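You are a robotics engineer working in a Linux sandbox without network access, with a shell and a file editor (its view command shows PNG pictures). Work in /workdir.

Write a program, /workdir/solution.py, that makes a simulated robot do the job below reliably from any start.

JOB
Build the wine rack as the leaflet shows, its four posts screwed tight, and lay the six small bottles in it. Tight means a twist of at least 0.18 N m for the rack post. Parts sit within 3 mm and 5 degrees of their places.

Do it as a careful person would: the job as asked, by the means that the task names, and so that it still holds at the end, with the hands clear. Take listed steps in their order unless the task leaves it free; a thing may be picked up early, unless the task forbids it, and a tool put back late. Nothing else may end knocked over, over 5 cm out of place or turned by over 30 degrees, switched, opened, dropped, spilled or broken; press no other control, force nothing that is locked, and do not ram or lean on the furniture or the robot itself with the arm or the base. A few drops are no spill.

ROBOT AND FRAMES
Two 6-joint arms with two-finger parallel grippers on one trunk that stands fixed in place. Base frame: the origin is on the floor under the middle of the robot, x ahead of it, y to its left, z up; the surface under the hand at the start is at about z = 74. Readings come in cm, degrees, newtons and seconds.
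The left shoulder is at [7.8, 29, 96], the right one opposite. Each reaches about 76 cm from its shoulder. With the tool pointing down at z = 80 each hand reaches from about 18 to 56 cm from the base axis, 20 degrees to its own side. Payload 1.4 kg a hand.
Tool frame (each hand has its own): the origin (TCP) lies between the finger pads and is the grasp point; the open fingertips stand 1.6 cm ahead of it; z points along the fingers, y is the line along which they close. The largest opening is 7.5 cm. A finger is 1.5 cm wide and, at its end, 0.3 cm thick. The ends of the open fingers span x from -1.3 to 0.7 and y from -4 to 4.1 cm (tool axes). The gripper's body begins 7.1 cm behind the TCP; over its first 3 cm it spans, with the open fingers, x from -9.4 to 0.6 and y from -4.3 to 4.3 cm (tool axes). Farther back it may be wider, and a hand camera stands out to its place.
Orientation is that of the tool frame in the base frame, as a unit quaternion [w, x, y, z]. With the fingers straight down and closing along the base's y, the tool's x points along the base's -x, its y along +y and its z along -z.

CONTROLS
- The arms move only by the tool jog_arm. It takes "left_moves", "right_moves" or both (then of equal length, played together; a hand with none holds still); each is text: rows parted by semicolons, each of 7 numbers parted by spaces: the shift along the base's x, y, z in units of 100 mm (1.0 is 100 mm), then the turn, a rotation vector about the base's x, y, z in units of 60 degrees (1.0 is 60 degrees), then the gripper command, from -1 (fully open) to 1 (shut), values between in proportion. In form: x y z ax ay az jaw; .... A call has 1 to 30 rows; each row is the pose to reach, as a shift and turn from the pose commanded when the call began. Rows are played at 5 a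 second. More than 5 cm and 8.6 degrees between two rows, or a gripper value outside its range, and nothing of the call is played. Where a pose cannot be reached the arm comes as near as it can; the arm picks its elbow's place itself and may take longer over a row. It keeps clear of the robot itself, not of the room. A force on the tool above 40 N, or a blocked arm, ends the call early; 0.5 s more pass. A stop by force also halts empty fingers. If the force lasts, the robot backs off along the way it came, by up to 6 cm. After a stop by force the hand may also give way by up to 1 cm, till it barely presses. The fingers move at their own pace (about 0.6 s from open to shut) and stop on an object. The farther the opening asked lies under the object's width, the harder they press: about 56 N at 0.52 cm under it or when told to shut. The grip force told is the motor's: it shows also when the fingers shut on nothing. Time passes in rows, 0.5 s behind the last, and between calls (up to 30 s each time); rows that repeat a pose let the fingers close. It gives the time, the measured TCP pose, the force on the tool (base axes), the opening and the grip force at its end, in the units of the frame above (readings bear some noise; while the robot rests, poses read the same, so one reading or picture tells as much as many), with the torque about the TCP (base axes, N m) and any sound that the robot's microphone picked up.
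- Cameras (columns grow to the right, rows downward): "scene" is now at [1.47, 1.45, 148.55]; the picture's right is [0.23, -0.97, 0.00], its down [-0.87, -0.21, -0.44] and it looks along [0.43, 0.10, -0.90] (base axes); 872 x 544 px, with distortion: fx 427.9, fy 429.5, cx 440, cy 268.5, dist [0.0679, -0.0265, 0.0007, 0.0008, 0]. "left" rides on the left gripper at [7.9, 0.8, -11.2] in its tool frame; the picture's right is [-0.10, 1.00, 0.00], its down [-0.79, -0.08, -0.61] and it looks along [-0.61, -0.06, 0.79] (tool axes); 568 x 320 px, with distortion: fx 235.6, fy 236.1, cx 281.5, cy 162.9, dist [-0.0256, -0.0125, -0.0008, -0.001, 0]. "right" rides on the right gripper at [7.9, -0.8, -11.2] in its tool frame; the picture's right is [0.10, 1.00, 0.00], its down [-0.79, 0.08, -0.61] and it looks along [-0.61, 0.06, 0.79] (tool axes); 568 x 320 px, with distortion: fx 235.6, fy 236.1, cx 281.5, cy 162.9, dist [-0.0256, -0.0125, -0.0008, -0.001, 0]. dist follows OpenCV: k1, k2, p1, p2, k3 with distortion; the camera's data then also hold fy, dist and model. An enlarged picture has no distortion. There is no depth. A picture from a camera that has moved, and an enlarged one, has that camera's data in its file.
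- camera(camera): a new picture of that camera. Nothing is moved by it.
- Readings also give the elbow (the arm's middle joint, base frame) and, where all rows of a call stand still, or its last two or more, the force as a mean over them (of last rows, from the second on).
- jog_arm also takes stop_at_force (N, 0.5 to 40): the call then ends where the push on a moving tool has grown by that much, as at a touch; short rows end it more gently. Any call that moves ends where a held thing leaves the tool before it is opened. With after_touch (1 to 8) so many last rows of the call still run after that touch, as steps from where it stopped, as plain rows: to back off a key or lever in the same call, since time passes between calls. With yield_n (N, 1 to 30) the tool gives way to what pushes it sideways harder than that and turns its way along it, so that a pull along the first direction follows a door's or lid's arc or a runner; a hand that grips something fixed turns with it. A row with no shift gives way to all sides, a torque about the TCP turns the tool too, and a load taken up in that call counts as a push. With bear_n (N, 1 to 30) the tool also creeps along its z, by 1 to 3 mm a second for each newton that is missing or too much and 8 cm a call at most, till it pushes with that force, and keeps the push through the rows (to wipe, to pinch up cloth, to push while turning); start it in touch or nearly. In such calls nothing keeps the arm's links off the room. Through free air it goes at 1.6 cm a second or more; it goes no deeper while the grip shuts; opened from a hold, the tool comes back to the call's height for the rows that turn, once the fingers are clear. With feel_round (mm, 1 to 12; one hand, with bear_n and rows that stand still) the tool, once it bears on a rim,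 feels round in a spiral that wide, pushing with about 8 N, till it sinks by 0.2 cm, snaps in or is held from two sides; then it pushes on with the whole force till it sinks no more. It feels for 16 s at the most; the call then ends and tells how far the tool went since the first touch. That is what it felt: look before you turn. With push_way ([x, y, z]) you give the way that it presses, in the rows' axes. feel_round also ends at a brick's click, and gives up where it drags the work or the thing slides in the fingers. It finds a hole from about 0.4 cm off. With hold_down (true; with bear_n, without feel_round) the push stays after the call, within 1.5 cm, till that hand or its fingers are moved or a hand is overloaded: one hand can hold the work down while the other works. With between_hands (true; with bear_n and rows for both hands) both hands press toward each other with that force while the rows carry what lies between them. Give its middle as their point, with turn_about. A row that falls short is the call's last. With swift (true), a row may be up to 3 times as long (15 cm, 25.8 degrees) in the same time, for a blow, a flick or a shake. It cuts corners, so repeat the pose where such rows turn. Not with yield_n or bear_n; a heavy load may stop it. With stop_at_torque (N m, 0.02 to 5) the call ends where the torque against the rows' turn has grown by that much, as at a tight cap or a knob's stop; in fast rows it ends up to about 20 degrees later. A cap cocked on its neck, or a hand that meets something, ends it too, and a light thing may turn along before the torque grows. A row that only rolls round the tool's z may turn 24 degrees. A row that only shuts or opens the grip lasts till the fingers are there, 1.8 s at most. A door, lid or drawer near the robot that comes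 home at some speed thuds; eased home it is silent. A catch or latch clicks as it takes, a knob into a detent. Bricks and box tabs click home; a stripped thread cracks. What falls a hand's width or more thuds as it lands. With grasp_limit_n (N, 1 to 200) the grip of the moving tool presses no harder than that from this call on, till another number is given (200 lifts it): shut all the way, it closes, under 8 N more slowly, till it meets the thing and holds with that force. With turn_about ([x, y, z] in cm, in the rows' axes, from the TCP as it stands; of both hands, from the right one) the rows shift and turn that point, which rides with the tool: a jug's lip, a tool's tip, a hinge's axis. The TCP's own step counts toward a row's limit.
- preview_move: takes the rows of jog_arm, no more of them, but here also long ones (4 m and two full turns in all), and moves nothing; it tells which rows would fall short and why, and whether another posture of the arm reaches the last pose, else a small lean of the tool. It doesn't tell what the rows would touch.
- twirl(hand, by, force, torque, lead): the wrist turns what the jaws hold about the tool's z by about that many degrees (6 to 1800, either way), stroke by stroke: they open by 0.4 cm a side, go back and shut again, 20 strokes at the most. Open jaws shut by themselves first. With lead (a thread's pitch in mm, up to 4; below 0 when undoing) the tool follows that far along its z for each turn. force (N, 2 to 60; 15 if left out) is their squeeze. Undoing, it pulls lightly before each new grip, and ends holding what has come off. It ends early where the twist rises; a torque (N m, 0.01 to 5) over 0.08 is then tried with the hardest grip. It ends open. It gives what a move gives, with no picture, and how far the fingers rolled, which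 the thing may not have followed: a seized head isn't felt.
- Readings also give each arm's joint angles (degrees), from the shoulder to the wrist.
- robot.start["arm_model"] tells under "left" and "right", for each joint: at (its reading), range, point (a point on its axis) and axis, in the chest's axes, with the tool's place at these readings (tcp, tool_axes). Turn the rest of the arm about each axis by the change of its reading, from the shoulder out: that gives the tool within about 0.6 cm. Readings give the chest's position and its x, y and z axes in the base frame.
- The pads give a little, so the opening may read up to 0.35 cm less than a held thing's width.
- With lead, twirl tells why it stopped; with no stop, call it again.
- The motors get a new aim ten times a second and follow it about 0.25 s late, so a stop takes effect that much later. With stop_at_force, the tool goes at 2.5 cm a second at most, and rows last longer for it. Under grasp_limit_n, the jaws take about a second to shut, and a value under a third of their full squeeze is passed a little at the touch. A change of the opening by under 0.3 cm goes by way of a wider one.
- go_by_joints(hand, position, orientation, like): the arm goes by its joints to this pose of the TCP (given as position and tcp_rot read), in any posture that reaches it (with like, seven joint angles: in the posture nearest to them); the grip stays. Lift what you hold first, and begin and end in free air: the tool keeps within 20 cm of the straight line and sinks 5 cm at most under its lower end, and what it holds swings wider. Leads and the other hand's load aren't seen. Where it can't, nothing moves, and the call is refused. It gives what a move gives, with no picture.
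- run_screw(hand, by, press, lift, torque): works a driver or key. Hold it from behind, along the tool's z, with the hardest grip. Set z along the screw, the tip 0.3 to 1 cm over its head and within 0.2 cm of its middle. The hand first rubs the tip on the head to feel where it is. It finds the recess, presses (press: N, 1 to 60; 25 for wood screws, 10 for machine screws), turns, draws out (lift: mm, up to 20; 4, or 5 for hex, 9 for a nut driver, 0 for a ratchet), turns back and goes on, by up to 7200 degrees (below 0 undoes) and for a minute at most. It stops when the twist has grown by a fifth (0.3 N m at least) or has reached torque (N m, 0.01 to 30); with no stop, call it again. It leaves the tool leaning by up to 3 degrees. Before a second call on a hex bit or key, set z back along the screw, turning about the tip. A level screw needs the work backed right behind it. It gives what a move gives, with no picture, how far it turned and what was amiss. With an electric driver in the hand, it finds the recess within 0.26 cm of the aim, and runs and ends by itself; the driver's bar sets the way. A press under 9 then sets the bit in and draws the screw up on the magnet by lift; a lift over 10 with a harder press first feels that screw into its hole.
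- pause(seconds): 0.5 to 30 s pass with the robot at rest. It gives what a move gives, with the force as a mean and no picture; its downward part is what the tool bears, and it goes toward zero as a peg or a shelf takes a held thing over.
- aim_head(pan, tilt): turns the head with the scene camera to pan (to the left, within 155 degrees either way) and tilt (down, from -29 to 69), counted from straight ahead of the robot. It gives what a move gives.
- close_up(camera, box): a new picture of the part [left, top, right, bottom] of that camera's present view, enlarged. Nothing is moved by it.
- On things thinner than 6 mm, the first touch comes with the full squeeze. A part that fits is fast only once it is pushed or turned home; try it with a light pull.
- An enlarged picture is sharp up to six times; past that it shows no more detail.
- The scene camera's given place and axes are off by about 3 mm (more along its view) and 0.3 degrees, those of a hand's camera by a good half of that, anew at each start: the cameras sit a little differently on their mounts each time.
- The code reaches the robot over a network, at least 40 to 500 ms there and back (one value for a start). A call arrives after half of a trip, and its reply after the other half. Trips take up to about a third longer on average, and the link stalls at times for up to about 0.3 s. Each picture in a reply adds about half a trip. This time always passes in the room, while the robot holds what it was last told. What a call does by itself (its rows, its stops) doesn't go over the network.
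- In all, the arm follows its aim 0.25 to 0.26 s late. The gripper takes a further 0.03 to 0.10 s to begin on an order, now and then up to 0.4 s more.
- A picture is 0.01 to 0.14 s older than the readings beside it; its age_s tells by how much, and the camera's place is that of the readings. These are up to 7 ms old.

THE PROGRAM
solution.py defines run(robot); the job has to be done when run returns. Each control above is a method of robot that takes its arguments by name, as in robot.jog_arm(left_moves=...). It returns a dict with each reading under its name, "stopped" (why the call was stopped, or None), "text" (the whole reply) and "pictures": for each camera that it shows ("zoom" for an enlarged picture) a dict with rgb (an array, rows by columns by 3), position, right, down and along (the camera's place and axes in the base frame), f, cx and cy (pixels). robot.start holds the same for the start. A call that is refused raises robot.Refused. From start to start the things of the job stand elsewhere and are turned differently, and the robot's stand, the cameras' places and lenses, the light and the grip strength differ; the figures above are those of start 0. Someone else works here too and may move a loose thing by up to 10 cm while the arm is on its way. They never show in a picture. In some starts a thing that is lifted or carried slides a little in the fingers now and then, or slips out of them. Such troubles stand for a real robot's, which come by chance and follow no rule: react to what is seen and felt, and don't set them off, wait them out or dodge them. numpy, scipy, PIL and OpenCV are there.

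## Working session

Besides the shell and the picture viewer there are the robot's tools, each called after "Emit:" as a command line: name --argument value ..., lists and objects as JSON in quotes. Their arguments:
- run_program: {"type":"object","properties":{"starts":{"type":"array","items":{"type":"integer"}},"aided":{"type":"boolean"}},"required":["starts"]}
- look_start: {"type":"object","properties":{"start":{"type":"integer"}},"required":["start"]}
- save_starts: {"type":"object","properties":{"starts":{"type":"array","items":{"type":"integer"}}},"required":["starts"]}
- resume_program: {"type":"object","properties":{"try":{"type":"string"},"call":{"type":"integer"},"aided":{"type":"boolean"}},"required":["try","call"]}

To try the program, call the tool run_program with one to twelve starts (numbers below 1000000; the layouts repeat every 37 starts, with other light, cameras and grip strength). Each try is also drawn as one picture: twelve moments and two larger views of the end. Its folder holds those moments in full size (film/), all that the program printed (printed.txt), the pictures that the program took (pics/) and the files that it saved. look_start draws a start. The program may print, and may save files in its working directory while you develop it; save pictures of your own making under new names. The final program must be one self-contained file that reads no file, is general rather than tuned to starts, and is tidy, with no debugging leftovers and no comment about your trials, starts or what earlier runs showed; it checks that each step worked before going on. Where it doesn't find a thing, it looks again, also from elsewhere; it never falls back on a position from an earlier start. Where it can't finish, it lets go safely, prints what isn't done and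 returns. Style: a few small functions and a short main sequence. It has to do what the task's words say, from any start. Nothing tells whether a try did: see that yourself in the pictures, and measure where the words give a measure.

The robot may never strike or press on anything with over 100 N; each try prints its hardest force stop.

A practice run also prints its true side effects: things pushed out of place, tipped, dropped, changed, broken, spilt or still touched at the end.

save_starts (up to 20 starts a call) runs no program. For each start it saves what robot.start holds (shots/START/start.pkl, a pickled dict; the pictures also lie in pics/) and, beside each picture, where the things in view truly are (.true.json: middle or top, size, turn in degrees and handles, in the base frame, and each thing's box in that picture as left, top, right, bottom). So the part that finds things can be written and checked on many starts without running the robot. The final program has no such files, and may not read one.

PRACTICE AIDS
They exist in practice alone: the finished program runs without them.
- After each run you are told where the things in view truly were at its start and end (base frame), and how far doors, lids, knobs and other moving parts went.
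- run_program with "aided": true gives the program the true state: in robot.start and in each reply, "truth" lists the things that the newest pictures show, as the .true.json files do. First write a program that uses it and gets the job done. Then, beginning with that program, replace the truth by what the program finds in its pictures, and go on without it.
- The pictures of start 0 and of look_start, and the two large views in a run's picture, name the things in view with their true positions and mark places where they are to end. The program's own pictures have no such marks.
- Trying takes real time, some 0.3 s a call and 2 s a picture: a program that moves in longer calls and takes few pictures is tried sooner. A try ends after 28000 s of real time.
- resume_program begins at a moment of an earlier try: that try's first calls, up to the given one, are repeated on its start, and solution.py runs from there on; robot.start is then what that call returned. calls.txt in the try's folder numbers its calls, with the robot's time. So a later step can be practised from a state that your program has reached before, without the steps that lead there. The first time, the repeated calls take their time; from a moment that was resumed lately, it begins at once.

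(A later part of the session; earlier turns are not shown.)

```bash
cd /workdir; cat src/h_handle.py
```

```text
# ---------------------------------------------------------------- taking things and putting them down

def sight(cell, arm, body, cov, least=0.5):
    """Looks with the hand's camera and makes sure of where these things, one body, are, as far as they show."""
    picture, _ = cell.look(arm)
    share, count = cell.track([picture], body, cov)
    if share < least and count >= FEW:
        raise Trouble(f'the {body[0].kind.name} is not where it was')
    return picture


def two_views(cell, arm, thing):
    """Enlarged pictures of a thing at the rack, from the hand and from the head. Both cameras are placed by the rack."""
    whole = sight(cell, arm, cell.rack, sliding(0.3, 0.7))
    near, above = arm.picture(GRIP_VIEW), cell.close_up(cell.rack + [thing])
    above.T = inv(search([above], cell.rack, cell.things, cell.base.middle, spread([0.3, 0.3, 0.1], [0.05, 0.05, 0.5]))) @ above.T
    adjust([whole, near, above], cell.rack, cell.things,
           [([whole, near], arm.T[:3, 3], spread(0.2, 0.4)), ([above], cell.base.middle, spread(0.2, [0.05, 0.05, 0.4]))], (3, 2, 1.5))
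    return [near, above]


def reach_for(cell, step, body):
    """Brings the open fingers round the step's thing (a part of body), looking at it again and again on the way."""
    arm, tool = step.arm, step.source @ step.grasp.G
    hold, openings = inv(body[0].T) @ tool, (3.0, 2.4, 1.9, 1.4)
    costs = [judge(cell, arm, step.thing, step.source, step.grasp, opening=opening)[0][0] + 0.25 * k for k, opening in enumerate(openings)]
    q, margin = arm.reach(shift(z=np.array([12.0, 8, 4, 0])) @ tool @ shift(z=-APPROACH))
    arm.set_jaw(step.grasp.width + openings[np.argmin(costs)])
    cell.travel(arm, q[np.argmax(np.minimum(margin / 2, cell.clearance(arm, q)).clip(max=1.5))])
    picture, _ = cell.look(arm)
    if cell.wary and weed(cell, picture):
        raise Trouble('something has been moved')
    cell.track([picture], body, leeway(body[0], 0.5))
    cell.travel(arm, arm.joints(body[0].T @ hold @ shift(z=-APPROACH)))
    sight(cell, arm, body, leeway(body[0], 0.5), 0.67 if cell.wary and step.thing.kind not in (BOTTLE, STUD) else 0.5)
    arm.glide(body[0].T @ hold @ shift(z=-0.55 * APPROACH))
    sight(cell, arm, body, leeway(body[0], 0.25))
    arm.glide(body[0].T @ hold @ shift(z=-0.4 * APPROACH))
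    arm.settle(body[0].T @ hold @ shift(z=-0.4 * APPROACH), 0.3)
    arm.glide(body[0].T @ hold)
    arm.settle(body[0].T @ hold, 0.2)


def reach_into_rack(cell, thing, grasps, sweep=1):
    """Brings the fingers round a thing that is built in. Gives the arm and the grasp that it chose."""
    holds = list(itertools.product(cell.arms, grasps))
    costs = np.array([judge(cell, arm, thing, thing.T, grasp, sweep)[0] + grasp.cost for arm, grasp in holds])
    hold, way = np.unravel_index(costs.argmin(), costs.shape)
    if costs.min() > BLOCKED / 2:
        raise Trouble(f'the {thing.kind.name} is out of reach')
    thing.T = thing.T @ thing.kind.symmetries[way]
    reach_for(cell, Step(0, holds[hold][0], thing, holds[hold][1], thing.T, thing.T, True, []), cell.rack)
    return holds[hold]


def shut(arm, grasp, force):
    arm.set_jaw(0, grasp_limit_n=force)
    if abs(arm.width - grasp.width) > 0.4:
        arm.push([arm.aim] * 5)
    if abs(arm.width - grasp.width) > 0.4:
        arm.set_jaw(grasp.width + 2)
        raise Trouble('the fingers did not close on it')


def squared(kind, grip):
    """The thing's pose in the hand once the pads have centred it and turned it to fit."""
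    across = unit(np.cross(grip[:3, 2], [0, 1, 0]))
    side = np.cross(across, grip[:3, 2]) if kind.round else grip[:3, 1]
    grip = twist(np.r_[0, 0, 0, np.cross(side * np.sign(side[1]), [0, 1, 0])], np.zeros(3)) @ grip
    return shift(y=-grip[1, 3]) @ grip


def see_grip(cell, arm, pictures, doubt=1.0):
    """Sees how the held thing sits in the fingers; it may have slid or turned between the pads. False if it is not made out."""
    axes = np.kron(np.eye(2), arm.T[:3, :3])
    slight, slid = spread(0.25, [0.7, doubt, 0.7]), spread([0.9, 0.2, 0.9], [0.8, 9, 0.8])
    tries, before = [], arm.held.T
    for cov, handicap in ((slight, 0), (slid, 0.06), (slid, 0.06)):
        arm.held.T = before
        tries.append((cell.track(pictures, [arm.held], axes @ cov @ axes.T, arm.T[:3, 3])[0] - handicap, arm.held.T))
        if tries[-1][0] > 0.82:
            break
    share, arm.held.T = max(tries, key=lambda pair: pair[0])
    arm.grip = inv(arm.T) @ arm.held.T
    return share > 0.45


def check_grip(cell, arm, pictures, doubt=1.0):
    if arm.width < EMPTY or not see_grip(cell, arm, pictures, doubt):
        raise Trouble(f'the {arm.held.kind.name} does not sit in the fingers as it should')


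def lift(cell, arm, height):
    """Raises what the hand holds; from under something it is first drawn out sideways."""
    def crush(aside):
        way = np.r_[np.linspace(0 * UP, aside, 4), aside + np.linspace(0 * UP, height * UP, 6)]
        q, margin = arm.nearest(shift(*way.T) @ arm.T)
        gaps = cell.gaps(*arm.balls(q, arm.width, loaded=True), [arm.held])
        return sum(max(0, min(gap[0], 0) - 0.3 - gap.min()) for gap in gaps.values()) + 0.1 * norm(aside) + 9 * (margin[:4].min() < 0)

    aside = min(np.vstack([0 * UP, *(ring(0.3 * UP, radius, 12)[0] for radius in (1.5, 3, 4.5, 6))]), key=crush)
    if aside.any():
        arm.glide(shift(*aside) @ arm.T, 0.7, free=False)
    top = shift(z=height) @ arm.T
    for _ in range(3):
        if (top - arm.T)[2, 3] > 1.2:
            arm.withdraw(top)


def pick(cell, step):
    arm, thing, planned = step.arm, step.thing, inv(step.thing.T) @ step.source
    cell.misses.append((arm, step.source @ step.grasp.G))
    reach_for(cell, step, [thing])
    shut(arm, step.grasp, 200)
    arm.held, arm.grip = thing, squared(thing.kind, inv(arm.T) @ thing.T @ planned)
    lift(cell, arm, LIFT + 2 * (thing.kind is BOTTLE))
    check_grip(cell, arm, [arm.picture(GRIP_VIEW)], 2)
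    cell.misses.pop()


def let_go(arm, opening=1.5):
    arm.relax()
    arm.held = None
    arm.set_jaw(max(arm.jaw, arm.width + opening * (arm.jaw == 0)))
    arm.withdraw(arm.T @ shift(z=-APPROACH))


def carry(cell, arm, goal, height=LIFT):
    cell.travel(arm, arm.joints(shift(z=height) @ goal @ inv(arm.grip)))


def set_down(cell, arm, goal):
    thing = arm.held
    carry(cell, arm, goal)
    cell.look(arm)
    see_grip(cell, arm, [arm.picture(GRIP_VIEW)])
    for height in (2, 0.8):
        arm.glide(shift(z=height) @ goal @ inv(arm.grip))
    arm.glide(shift(z=-0.35) @ goal @ inv(arm.grip), 0.5, free=False)
    reached = shift(*(thing.T - goal)[:2, 3]) @ goal
    let_go(arm, 2)
    thing.T = reached
    sight(cell, arm, [thing], leeway(thing, 0.7))


def put_away(cell, arm):
    """Puts what the hand holds on the nearest free spot."""
    thing, grasp = arm.held, Grasp(inv(arm.grip), arm.width, 0)
    spots, costs = free_spots(cell, thing, thing.kind.rests[:1 + thing.kind.round], 300)
    for spot in spots[np.argsort(costs + 3 * (cell.base.dist(spots[:, :3, 3]) < 5))]:
        ways = judge(cell, arm, thing, spot, grasp)[0]
        if ways.min() < BLOCKED / 2:
            return set_down(cell, arm, spot @ thing.kind.symmetries[ways.argmin()])
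    raise Trouble(f'no room to put the {thing.kind.name} down')


def leave_here(cell, arm):
    """Lowers what the hand holds till it meets something, and lets go."""
    q, margin = arm.nearest(shift(z=-np.arange(0, 40, 0.5)) @ arm.T)
    arm.follow(q[:1 + np.cumprod((margin > 0) & (cell.clearance(arm, q) > -0.3))[1:].sum()], free=False)
    let_go(arm)


# ---------------------------------------------------------------- building things in

class Fitting:
    """The thing that an arm holds, and its place in the base's frame."""

    def __init__(self, cell, arm, place):
        self.cell, self.arm, self.thing, self.place = cell, arm, arm.held, place
        self.aside = np.eye(4)

    def tool(self, height):
        return shift(z=height) @ self.cell.base.T @ self.place @ self.aside @ inv(self.arm.grip)

    def off(self, place):
        """How far the thing's ends are from a place, in the base's axes."""
        ends = self.thing.kind.ends
        return apply(inv(self.cell.base.T) @ self.thing.T, ends) - apply(place, ends)

    @property
    def miss(self):
        return self.off(self.place)

    def watch(self, doubt=1.0):
        check_grip(self.cell, self.arm, two_views(self.cell, self.arm, self.thing), doubt)

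    def arrive(self, height):
        """Brings the thing over its place, and makes sure that the hand has room there with the grip as it now is."""
        cell, arm = self.cell, self.arm
        carry(cell, arm, cell.base.T @ self.place, max(LIFT, height + 3))
        self.watch()
        centres, radii = arm.balls(arm.joints(self.tool(0)))
        if min(cell.gaps(centres, radii, [self.thing]).values()) < -0.5:
            raise Trouble(f'the {self.thing.kind.name} has slid in the fingers')

    def hover(self, height, within):
        """Comes down in steps. As they all go one way the joints' friction stays the same, and each can make up for the last one's error."""
        for attempt in range(3):
            for above in (1.9, 1.2, 0.6, 0):
                self.arm.glide(self.tool(height + above))
                if attempt == 0 and above > 1.5:
                    self.watch()
                if self.miss[:, 2].min() > height + above + 2:
                    raise Trouble(f'something is in the way of the {self.thing.kind.name}')
            if norm(self.off(self.place @ self.aside)[:2 - (self.thing.kind is POST), :2], axis=1).max() < within * (1 + attempt / 3):
                return

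    def thread(self, pin, seat):
        """Puts the thing's holes over pins that reach so high above its place, till it is no higher than seat."""
        self.arrive(pin)
        for attempt in range(20):
            self.hover(pin + 0.3, 0.12)
            self.arm.glide(self.tool(pin - 1), 0.5, free=False)
            for size in (None, 0.3, 0.6, 0.8):
                self.watch(2)
                highest = self.miss[:, 2].max()
                if highest < seat and np.abs(self.miss[0, :2]).max() < 0.3:
                    return
                if highest > pin - 0.3 or size == 0.8 or np.abs(self.miss[:, :2]).max() > 0.6:
                    break
                if size:
                    self.arm.wiggle(self.tool(seat - 1.3), size)
                else:
                    self.arm.glide(self.tool(seat - 1), 0.6, free=False)
            self.arm.withdraw(shift(z=pin + 1.5 - self.miss[:, 2].min()) @ self.arm.T)
            x, y, yaw = RNG.normal(size=3) * min(0.025 * attempt, 0.1)
            self.aside = shift(x, y) @ turn('z', 3 * yaw)
        raise Trouble(f'the {self.thing.kind.name} does not go on')

    def lay(self):
        """Lays a bottle into the notches."""
        self.arrive(0)
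        for attempt in range(6):
            self.hover(0.4, 0.2)
            self.arm.glide(self.tool(-0.3), 0.5, free=False)
            self.watch(2)
            if (np.abs(self.miss) < [0.45, 0.13 + 0.02 * attempt, 0.5 + 0.1 * attempt]).all():
                return
            self.aside = self.aside @ shift(z=0.7 * self.miss[:, 1].mean().clip(-0.5, 0.5))
        raise Trouble('the bottle does not lie well')

    def finish(self):
        """Lets go, and sees that the thing sits in its place."""
        cell, thing = self.cell, self.thing
        let_go(self.arm)
        thing.T = cell.base.T @ self.place
        share = cell.track(two_views(cell, self.arm, thing), [thing], spread(0.3, 1))[0]
        if share < 0.5 or (np.abs(self.miss) > ([0.6, 0.55, 0.8] if thing.kind is BOTTLE else [0.4, 0.4, 0.6])).any():
            raise Trouble(f'the {thing.kind.name} does not sit in its place')
        thing.T = cell.base.T @ shift(y=self.miss[:, 1].mean() / 2 * (thing.kind is BOTTLE)) @ self.place
        cell.rack.append(thing)


# ---------------------------------------------------------------- screwing the posts

SQUEEZE, FREE, TIGHT, LONGEST_STROKE = 200, 0.22, 0.42, 165


def stroke_ends(cell, arm, post, grasp):
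    """The angles about the post, counted from its x, between which the hand is free to turn."""
    free = judge(cell, arm, post, post.T, grasp, opening=2.4)[0] < BLOCKED / 2
    up, down = (15 * np.argmin(np.r_[way[:12], False]) for way in (free[1:], free[:0:-1]))
    if up + down < 45:
        raise Trouble('no room to turn the post')
    up = min(up, max(LONGEST_STROKE - down, (LONGEST_STROKE + up - down) / 2))
    return up, -min(down, LONGEST_STROKE - up)


def screw(cell, arm, post, grasp):
    """Turns a post, which the fingers are round, stroke by stroke till it withstands a firm twist."""
    top, bottom = stroke_ends(cell, arm, post, grasp)

    def angle():
        return heading((inv(post.T) @ arm.T @ inv(grasp.G))[:3, 0])

    def arc(by, tool, height):
        turns = turn('z', np.linspace(0, by, 2 + int(abs(by) / 7.5))[1:])
        return arm.nearest(post.T @ shift(z=height) @ turns @ inv(post.T) @ tool)[0]

    def withstands(tool):
        for by in (5, 9, 13):
            arm.push(arm.leads(arc(-by, tool, 0)[[-1, -1, -1]]))
            if not FREE < arm.torque[2] < TIGHT:
                break
        return arm.torque[2] >= TIGHT

    for stroke in range(1900 // int(top - bottom)):
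        shut(arm, grasp, SQUEEZE)
        if stroke and withstands(arm.T):
            return let_go(arm, 2.4)
        if angle() > bottom + 5:
            arm.play(arm.leads(arc(bottom - angle(), arm.T, -0.15)), stop_at_torque=0.3)
        arm.held = None
        arm.set_jaw(grasp.width + 2.4)
        arm.follow(arc(top - angle(), post.T @ turn('z', angle()) @ grasp.G, 0.1))
        if stroke % 4 == 0:
            sight(cell, arm, cell.rack, sliding(0.3, 0.7))
        arm.settle(shift(z=0.1) @ post.T @ turn('z', top) @ grasp.G, 0.2)
    raise Trouble('the post does not get tight')


def tighten(cell, arm, post, grasp):
    """Screws the post, and sees that it has gone all the way down."""
    screw(cell, arm, post, grasp)
    seen = Thing(POST, post.T)
    pictures, others = two_views(cell, arm, post), [t for t in cell.things if t is not post]
    adjust(pictures, [seen], others, [([seen], seen.middle, spread([0.1, 0.1, 0.4], 0.5))], (8, 5, 3, 2, 1.5))
    if support(pictures, [seen], others)[0] < 0.5 or seen.middle[2] - post.middle[2] > 0.3:
        raise Trouble('the post is not screwed down')
    cell.slack.remove(post)


# ---------------------------------------------------------------- truing the bottles

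def stray(cell, bottle):
    """How far a bottle in the rack lies from its place, along the base's y."""
    return (inv(cell.base.T) @ bottle.T)[1, 3] - BOTTLE_SHIFT


def measure_bottles(cell, bottles):
    """Sees where bottles lie in their notches. A hand looks along them, so the head does it, with the arms out of the way."""
    for arm in cell.arms:
        cell.park(arm)
    picture, axes = cell.close_up(cell.rack, 20), np.kron(np.eye(2), cell.base.T[:3, :3])
    if cell.track([picture], cell.rack, sliding(0.5, 1.5))[0] < 0.5 or weed(cell, picture, bottles):
        raise Trouble('a part has left its place')
    frame = [t for t in cell.rack if t.kind is not BOTTLE]
    adjust([picture], frame, cell.things, [([picture], cell.base.middle, spread(0.2, [0.05, 0.05, 0.4]))], (3, 2, 1.5))
    for bottle in bottles:
        cell.track([picture], [bottle], axes @ spread([0.03, 0.7, 0.01], 0.05) @ axes.T)


def slide(cell, bottle):
    """Grips a bottle in the rack and moves it along its axis to its place."""
    arm, grasp = reach_into_rack(cell, bottle, [grasp for grasp in GRASPS[BOTTLE] if grasp.final])
    shut(arm, grasp, 200)
    arm.relax()
    start, axis, by, beyond = arm.T, cell.base.T[:3, 1], -stray(cell, bottle), 0
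    for _ in range(6):
        arm.glide(shift(*axis * (by + beyond)) @ start, 0.5, free=False)
        lack = by - (arm.T - start)[:3, 3] @ axis
        if abs(lack) < 0.05:
            break
        beyond += 0.7 * lack
    bottle.T = shift(*axis * (by - lack)) @ bottle.T
    let_go(arm)


def true_up(cell):
    """Slides the bottles of the layer just laid till all of them lie in their places."""
    while True:
        bottles = [t for t in cell.rack[-3:] if t.kind is BOTTLE]
        measure_bottles(cell, bottles)
        worst = max(bottles, key=lambda bottle: abs(stray(cell, bottle)))
        if abs(stray(cell, worst)) < 0.17 or cell.slides >= 6:
            return
        cell.slides += 1
        slide(cell, worst)


# ---------------------------------------------------------------- one carry

def build_in(cell, step, place):
    fitting, thing = Fitting(cell, step.arm, place), step.thing
    if thing.kind is POST:
        fitting.thread(STUD_TOP - SLAB - TAB, 0.7)
        step.arm.held, thing.T = None, cell.base.T @ place
        cell.rack.append(thing)
        cell.slack.append(thing)
        return tighten(cell, step.arm, thing, step.grasp)
    if thing.kind is BOTTLE:
        fitting.lay()
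    else:
        fitting.thread((STUD_TOP if place[2, 3] < STUD_TOP else SLAB + TAB + POST.size[2]) - place[2, 3], 0.5)
    fitting.finish()


def perform(cell, step):
    """Makes one carry; or, if things are in its way, takes one of them aside."""
    for _ in range(3):
        if step.blockers:
            step = step_aside(cell, step.blockers[0])
    if step.blockers:
        raise Trouble(f'too much is in the way of the {step.thing.kind.name}')
    place = inv(cell.base.T) @ step.goal
    pick(cell, step)
    if step.final:
        build_in(cell, step, place)
    else:
        set_down(cell, step.arm, step.goal)
```

```bash
cd /workdir; cat dev/stub.py; cat dev/hooks.py; cat dev/lab.py; cat dev/sum.sh dev/lg.sh; cat dev/ev2.py
```

```text
import sys;sys.path.insert(0,'/workdir/dev')
import lab,time,traceback
def run(robot):
    t0=time.time()
    try: lab.run(robot)
    except Exception: print(traceback.format_exc());lab.log(traceback.format_exc())
    lab.keep();print(round(time.time()-t0),'s real',round(time.process_time()),'s cpu')
def callers():
    f=sys._getframe(1);L=[]
    while f and len(L)<7: L.append(f.f_code.co_name);f=f.f_back
    return L
def truth_of(c,t):
    L=[r for r in c.link.now.get('truth',[]) if KINDS.get(r['name']) is t.kind]
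    if not L: return ''
    r=min(L,key=lambda r:norm(t.middle-r['centre']));return f"true-model {np.array(r['centre'])-t.middle} yaw {r['yaw']} tilt {r['tilt']}"
def sname(s): return f"{s.arm.name[0]} {nm(s.thing)} g{[g is s.grasp for g in GRASPS[s.thing.kind]].index(True)} cost {s.cost:.1f} -> {s.goal[:3,3]} {'FINAL' if s.final else ''} {[nm(b) for b in s.blockers]}"
@wrap(G,'pick')
def _(old,c,s):
    log('PICK',f'call {NCALL[0]}',sname(s),truth_of(c,s.thing));old(c,s);log(' picked',s.arm.width,'grip',tw(inv(s.grasp.G),s.arm.grip))
@wrap(G,'perform')
def _(old,c,s):
    if s.blockers: log('BLOCKED',sname(s))
    old(c,s)
@wrap(G,'shut')
def _(old,arm,g,f):
    try: old(arm,g,f)
    finally: log('  shut',arm.width)
@wrap(G,'survey')
def _(old,c,*a): log('SURVEY',f'call {NCALL[0]}',*a);old(c,*a)
@wrap(G,'follow_leads')
def _(old,c,*a):
    n=len(c.things);old(c,*a)
    if c.things[n:]: log(' ADDED',[f'{nm(t)} {truth_of(c,t)}' for t in c.things[n:]],'lacking',[k.name for k in lacking(c)])
@wrap(G,'next_lookout')
def _(old,c,i,*a):
    t=time.process_time();r=old(c,i,*a);log(' LOOKOUT',r[0].name,r[1].round(),forward(r[0].side,r[1])[:3,3].round(),i[r[2]].sum().round(1),i.sum().round(1),f'{time.process_time()-t:.1f}s');return r
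@wrap(G,'work')
def _(old,c):
    if c.link.now['t']>float(open('/workdir/dev/limit.txt').read()): raise KeyError('time limit')
    try: old(c)
    except ValueError: log('CRASH',traceback.format_exc());raise
@wrap(G,'tighten')
def _(old,c,arm,post,g):
    try: old(c,arm,post,g)
    finally: log('FINISH',nm(post),truth_of(c,post),'| base',truth_of(c,c.base))
@wrap(G,'adjust')
def _(old,ps,ts,others,groups,*a,**k):
    r=old(ps,ts,others,groups,*a,**k);who=callers()[2]
    if who=='tighten': log(' post seen',r[0]/TWIST_UNITS,support(ps,ts,others),[dump(p,others+ts,'post') for p in ps])
    if who=='two_views': log('  views',r[0]/np.tile(TWIST_UNITS,2))
    return r
@wrap(G,'haul')
def _(old,arm,way):
    r=old(arm,way);log('  haul',way,r,CELL[0].link.now[arm.name+'_contact_force']);return r
@wrap(Fitting,'hover')
def _(old,f,*a):
    n=NCALL[0];old(f,*a);log(' hover',NCALL[0]-n,f.miss.ravel())
@wrap(G,'drag_base')
def _(old,c):
    log('DRAG',f'call {NCALL[0]}',c.base.middle,heading(c.base.T[:3,0]).round(1),truth_of(c,c.base));old(c)
@wrap(G,'weed')
def _(old,c,p,*a):
    r=old(c,p,*a)
    if r: log(' WEEDED',[nm(t) for t in r])
    return r
@wrap(Fitting,'watch')
def _(old,f,*a):
    old(f,*a);log(' watch miss',f.miss.ravel(),truth_of(f.cell,f.thing),'| base',truth_of(f.cell,f.cell.base))
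@wrap(Fitting,'finish')
def _(old,f):
    try: old(f)
    finally: log('FINISH',nm(f.thing),'miss',f.miss.ravel(),truth_of(f.cell,f.thing),'| base',truth_of(f.cell,f.cell.base))
@wrap(Arm,'wiggle')
def _(old,arm,T,size,*a):
    old(arm,T,size,*a);log('  wiggle',size,tw(T,arm.T),CELL[0].link.now[arm.name+'_contact_force'])
@wrap(Arm,'play')
def _(old,arm,aims,*a,**k):
    q=arm.q;r=old(arm,aims,*a,**k)
    if 'stop_at_torque' in k or len(aims)==3 and 'withstands' in callers():
        log('  stroke' if k else '  trial',(r or '')[11:50],'J6',q[5].round(1),arm.q[5].round(1),'z',arm.T[2,3].round(2),'w',arm.width,arm.torque,CELL[0].link.now[arm.name+'_contact_force'],truth_of(CELL[0],CELL[0].slack[0])[-20:].replace('yaw','Y'))
    return r
_tinit=Trouble.__init__
def _t(self,*a): Exception.__init__(self,*a);log('TROUBLE',f'call {NCALL[0]}',*a)
Trouble.__init__=_t
@wrap(G,'clear_away')
def _(old,c):
    old(c)
    p=c.close_up(c.rack,20);log('ENDVIEW',dump(p,c.things,'end'),c.track([p],c.rack,sliding(.5,1.5)),[f"{t.kind.name[:6]} %.2f %.2f"%refine(p,Thing(t.kind,t.T),[o for o in c.things if o is not t],spread(.3,[.5,.5,2])) for t in c.rack[1:]])
def true_strays(c,bs):
    tr=c.link.now.get('truth',[]);B=c.base.T;P=[apply(inv(B),np.array(x['centre']))[:2] for x in tr if x['name'] in('slate base','rack post')]
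    if len(P)<3: return ''
    P=np.array(P);N=np.r_[STUDS[:,:2],[[0,0]]];N=N[norm(P[:,None]-N,axis=2).argmin(1)]
    A=np.r_[np.c_[np.ones(len(N)),0*N[:,0],-N[:,1]],np.c_[0*N[:,0],np.ones(len(N)),N[:,0]]];x=np.linalg.lstsq(A,np.r_[(P-N)[:,0],(P-N)[:,1]],rcond=None)[0]
    Bt=B@shift(x[0],x[1])@turn('z',np.degrees(x[2]))
    return np.array([apply(inv(Bt),np.array(min((q for q in tr if 'merlot' in q['name']),key=lambda q:norm(b.middle-q['centre']))['centre']))[1]-.35 for b in bs])
@wrap(G,'measure_bottles')
def _(old,c,bs):
    old(c,bs);log('MEASURED',f'call {NCALL[0]}',np.array([stray(c,b) for b in bs]),'true',true_strays(c,bs))
@wrap(G,'slide')
def _(old,c,b):
    log('SLIDE',nm(b),round(stray(c,b),2));old(c,b);log('SLID',round(stray(c,b),2))
"""development support: the library plus logging, picture dumps and snapshots (none of it goes into the final program)"""
import os
for _k in ('OMP_NUM_THREADS','OPENBLAS_NUM_THREADS'): os.environ[_k]='1'
import glob,pickle,time,copy,traceback,sys
for _f in sorted(glob.glob('/workdir/src/[a-z]_*.py')): exec(compile(open(_f).read(),_f,'exec'))
cv2.setNumThreads(0)
np.set_printoptions(precision=2,suppress=True,linewidth=200)
KINDS={'slate base':BASE,'cross tie':TIE,'rack post':POST,'small merlot bottle':BOTTLE,'neck rail':NECK_RAIL,'bottle rail':BOTTLE_RAIL}
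ALLKINDS={k.name:k for k in ALL_KINDS}
CELL=[];_log=[]
def log(*a):
    if not _log: _log.append(open('log.txt','w',buffering=1))
    print(f"{CELL[0].link.now['t']:7.1f}" if CELL else '',*a,file=_log[0])
def from_truth(truth):
    return [Thing(KINDS[t['name']],shift(*t['centre'][:2],t['foot_top_z'][0])@turn('z',t['yaw'])) for t in truth if t['tilt']<45]
def overlay(pic,things,k=1.5):
    im=cv2.resize(pic.rgb[...,::-1],None,fx=k,fy=k,interpolation=cv2.INTER_CUBIC)
    for c in cv2.findContours(pic.hidden,cv2.RETR_LIST,cv2.CHAIN_APPROX_NONE)[0]: cv2.polylines(im,[(c*k).astype(np.int32)],True,(255,128,0),1)
    for t in things:
        for p in (pic.project(t.T,*t.edges(pic.eye,things))[1]+.5)*k-.5: cv2.circle(im,tuple(np.round(p*8).astype(int)),7,(0,255,0),-1,cv2.LINE_AA,3)
    return im
def pack(things): return [(t.kind.name,t.T) for t in things]
def unpack(L): return [Thing(ALLKINDS[k],T) for k,T in L]
_n=[0]
def dump(pic,things,tag):
    """stores the picture and the model for later drawing (show.py)"""
    _n[0]+=1;os.makedirs('d',exist_ok=True)
    pickle.dump((cv2.imencode('.jpg',pic.rgb,[1,95])[1],pic.T,pic.f,pic.centre,np.packbits(pic.hidden),pack(things)),open(f'd/{_n[0]:03d}_{tag}.pkl','wb'));return _n[0]
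def undump(f):
    j,T,fo,c,h,L=pickle.load(open(f,'rb'));p=Picture(cv2.imdecode(j,1),T,fo,c);p.hidden=np.unpackbits(h)[:p.hidden.size].reshape(p.hidden.shape);return p,unpack(L)
def tw(A,B): return between(A,B)/TWIST_UNITS
def nm(t): return f'{t.kind.name}({t.middle[0]:.0f},{t.middle[1]:.0f},{t.middle[2]:.1f})' if t else 'table'
def snapshot(c):
    ix=lambda t:c.things.index(t) if t in c.things else None
    return copy.deepcopy(dict(things=pack(c.things),rack=[ix(t) for t in c.rack],slack=[ix(t) for t in c.slack],drags=c.drags,misses=[(c.arms.index(a),T) for a,T in c.misses],head_fix=c.head_fix,head=c.head and (c.head.T,c.head.f,c.head.centre),lens=c.lens,
        arms=[{**{k:v for k,v in a.__dict__.items() if k not in('link','held')},'held':ix(a.held)} for a in c.arms]))
def revive(robot,s):
    class R: start={**robot.start,'pictures':{'scene':{'dist':s['lens']}}}
    c=Cell(R);c.link.robot=robot;c.things=unpack(s['things']);c.rack=[c.things[i] for i in s['rack']];c.slack=[c.things[i] for i in s.get('slack',[])];c.drags=s.get('drags',0);c.misses=[(c.arms[a],T) for a,T in s.get('misses',[])];c.head_fix=s['head_fix'];c.head=Picture(np.zeros((544,872,3),np.uint8),*s['head'])
    for a,d in zip(c.arms,s['arms']): a.__dict__.update(copy.deepcopy(d));a.held=None if d['held'] is None else c.things[d['held']]
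    return c
def states(folder):
    out=[];f=open(f'/workdir/runs/{folder}/states.pkl','rb')
    try:
        while 1: out.append(pickle.load(f))
    except Exception: return out
def restore(robot,folder):
    t,s,now=min(states(folder),key=lambda e:abs(e[0]-robot.start['t']));print('restored',t,robot.start['t']);return revive(robot,s)
def offline(folder,t=1e9):
    t,s,now=min(states(folder)[::-1],key=lambda e:abs(e[0]-t))
    class R: start=now
    return revive(R,s)
def keep():
    c=CELL[0];pickle.dump((c.link.now['t'],snapshot(c),{k:v for k,v in c.link.now.items() if k not in('pictures','arm_model','text')}),open('states.pkl','ab'))
_call=Link.__call__;NCALL=[0]
def _logged(self,control,**kw):
    keep();NCALL[0]+=1
    r=_call(self,control,**kw)
    odd=[l for l in r['text'].split('\n') if l and not l.startswith(('t:','left_','right_','chest','head','truth')) and 'joints allow' not in l and not l.startswith('stops so far')]
    if odd and control not in('close_up','camera'): log('   >>',NCALL[0],control,odd)
    return r
Link.__call__=_logged
_init=Cell.__init__
def _made(self,robot): _init(self,robot);CELL[:]=[self]
Cell.__init__=_made
def wrap(owner,name):
    def deco(f):
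        old=owner[name] if isinstance(owner,dict) else getattr(owner,name)
        new=lambda *a,**k:f(old,*a,**k)
        owner.__setitem__(name,new) if isinstance(owner,dict) else setattr(owner,name,new)
    return deco
G=globals()
@wrap(Cell,'look')
def _(old,c,arm,*a,**k):
    T=arm.T;p,ok=old(c,arm,*a,**k);s=support([p],[t for t in c.things if t is not arm.held and norm(t.middle-T[:3,3])<45],c.things)
    log(' look',arm.name[0],dump(p,c.things,'look'),'ok' if ok else 'FAILED','moved',tw(T,arm.T),'off',arm.offset,arm.errors[12:],f'sup {s[0]:.2f} {s[1]}');return p,ok
@wrap(Cell,'track')
def _(old,c,p,things,*a,**k):
    T=things[0].T;r=old(c,p,things,*a,**k);log('  track',*[dump(x,c.things,'track') for x in p],nm(things[0]),len(things),tw(T,things[0].T),f'{r[0]:.2f} {r[1]:.0f}');return r
@wrap(G,'find')
def _(old,p,known,kinds,*a):
    t=time.process_time();new=old(p,known,kinds,*a);known=known+new
    if kinds: log(' find',dump(p,known,'find'),*a,f'{time.process_time()-t:.1f}s',[f'{nm(t)} {support([p],[t],known)[0]:.2f}' for t in new],'lacking',[k.name for k in ALL_KINDS if sum(t.kind is k for t in known)<k.count])
    return new
@wrap(Arm,'follow')
def _(old,arm,path,*a,**k):
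    old(arm,path,*a,**k);T=shift(*arm.errors[12:])@forward(arm.side,path[-1]);log('   move',arm.name[0],len(path),arm.T[:3,3],'err',tw(T,arm.T),'dq',arm.q-path[-1],'sag',arm.sag,'lag',arm.lag)
@wrap(Arm,'resync')
def _(old,arm): log('   resync',arm.name,arm.aim-arm.reading);old(arm)
if os.path.exists('/workdir/dev/hooks.py'): exec(compile(open('/workdir/dev/hooks.py').read(),'hooks','exec'))
#!/bin/bash
# sum.sh run start : one line for each carry
grep -E "PICK|DRAG|wiggle|watch|hover|FINISH|TROUBLE|CRASH|WEEDED|stroke|trial" /workdir/runs/$1_start$2/log.txt | sed -E 's/\[ +/[/g; s/ +\]/]/g; s/  +/ /g' | awk '
/PICK/{printf "\n%d c%s %s %s %s %s: ", $1,$4,$5,$6,$7,$8; h=0} /DRAG/{printf "\n%d DRAG ",$1} /wiggle/{printf "w "; h=1} /hover/{printf "h%s ",$3; h=1}
/watch/{ if(h) printf "(%.2f %.2f %.1f|%.2f %.1f) ", substr($4,2),$5,$6,$8,$9; if ($6<1.9 && h) h=1; else h=0} /FINISH/{printf "FIN "} /WEEDED/{printf "WEEDED "} /CRASH/{printf "CRASH "} / stroke /{printf ($3=="J6")?"s":"S"} 
/TROUBLE/{$1=$2=$3="";printf "\n   TR%s ",substr($0,1,90)}' | sed -E 's/0\././g' | cut -c1-${W:-400}; echo
#!/bin/bash
# lg.sh run start from to [pattern to drop]
awk -v a=$3 -v b=$4 '$1+0>=a && $1+0<=b' /workdir/runs/$1_start$2/log.txt | grep -Ev "${5:-^$}" | sed -E 's/ sag .*//; s/\[ +/[/g; s/ +\]/]/g; s/  +/ /g; s/ off \[.*\] sup/ sup/; s/yaw [-0-9.]+ tilt/tilt/g' | cut -c1-${W:-190}
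"""true errors of the parts at the end of aided runs"""
from lab import *
import lab
for f in sys.argv[1:]:
    S=states(f);tr=S[-1][2].get('truth',[]);b=[r for r in tr if r['name']=='slate base']
    if not b: print(f,'no base');continue
    B=shift(*b[0]['centre'][:2],TABLE)@turn('z',b[0]['yaw'])
    if B[0,1]<0: B=B@turn('z',180)
    out={}
    for r in tr:
        k=KINDS.get(r['name'])
        if k in LOOSE:
            p=apply(inv(B),np.array(r['centre']));slots=[apply(s,k.middle) for g in LEAFLET_STEPS.values() for kk,ss in g if kk is k for s in ss]
            out.setdefault(k.name,[]).append(min((p-s for s in slots),key=norm))
    print(f,'bottle y',np.array(out['bottle'])[:,1],'x %.2f z %.2f'%tuple(np.abs(out['bottle']).max(0)[[0,2]]),'others %.2f'%max(norm(v) for k in out if k!='bottle' for v in out[k]))
```

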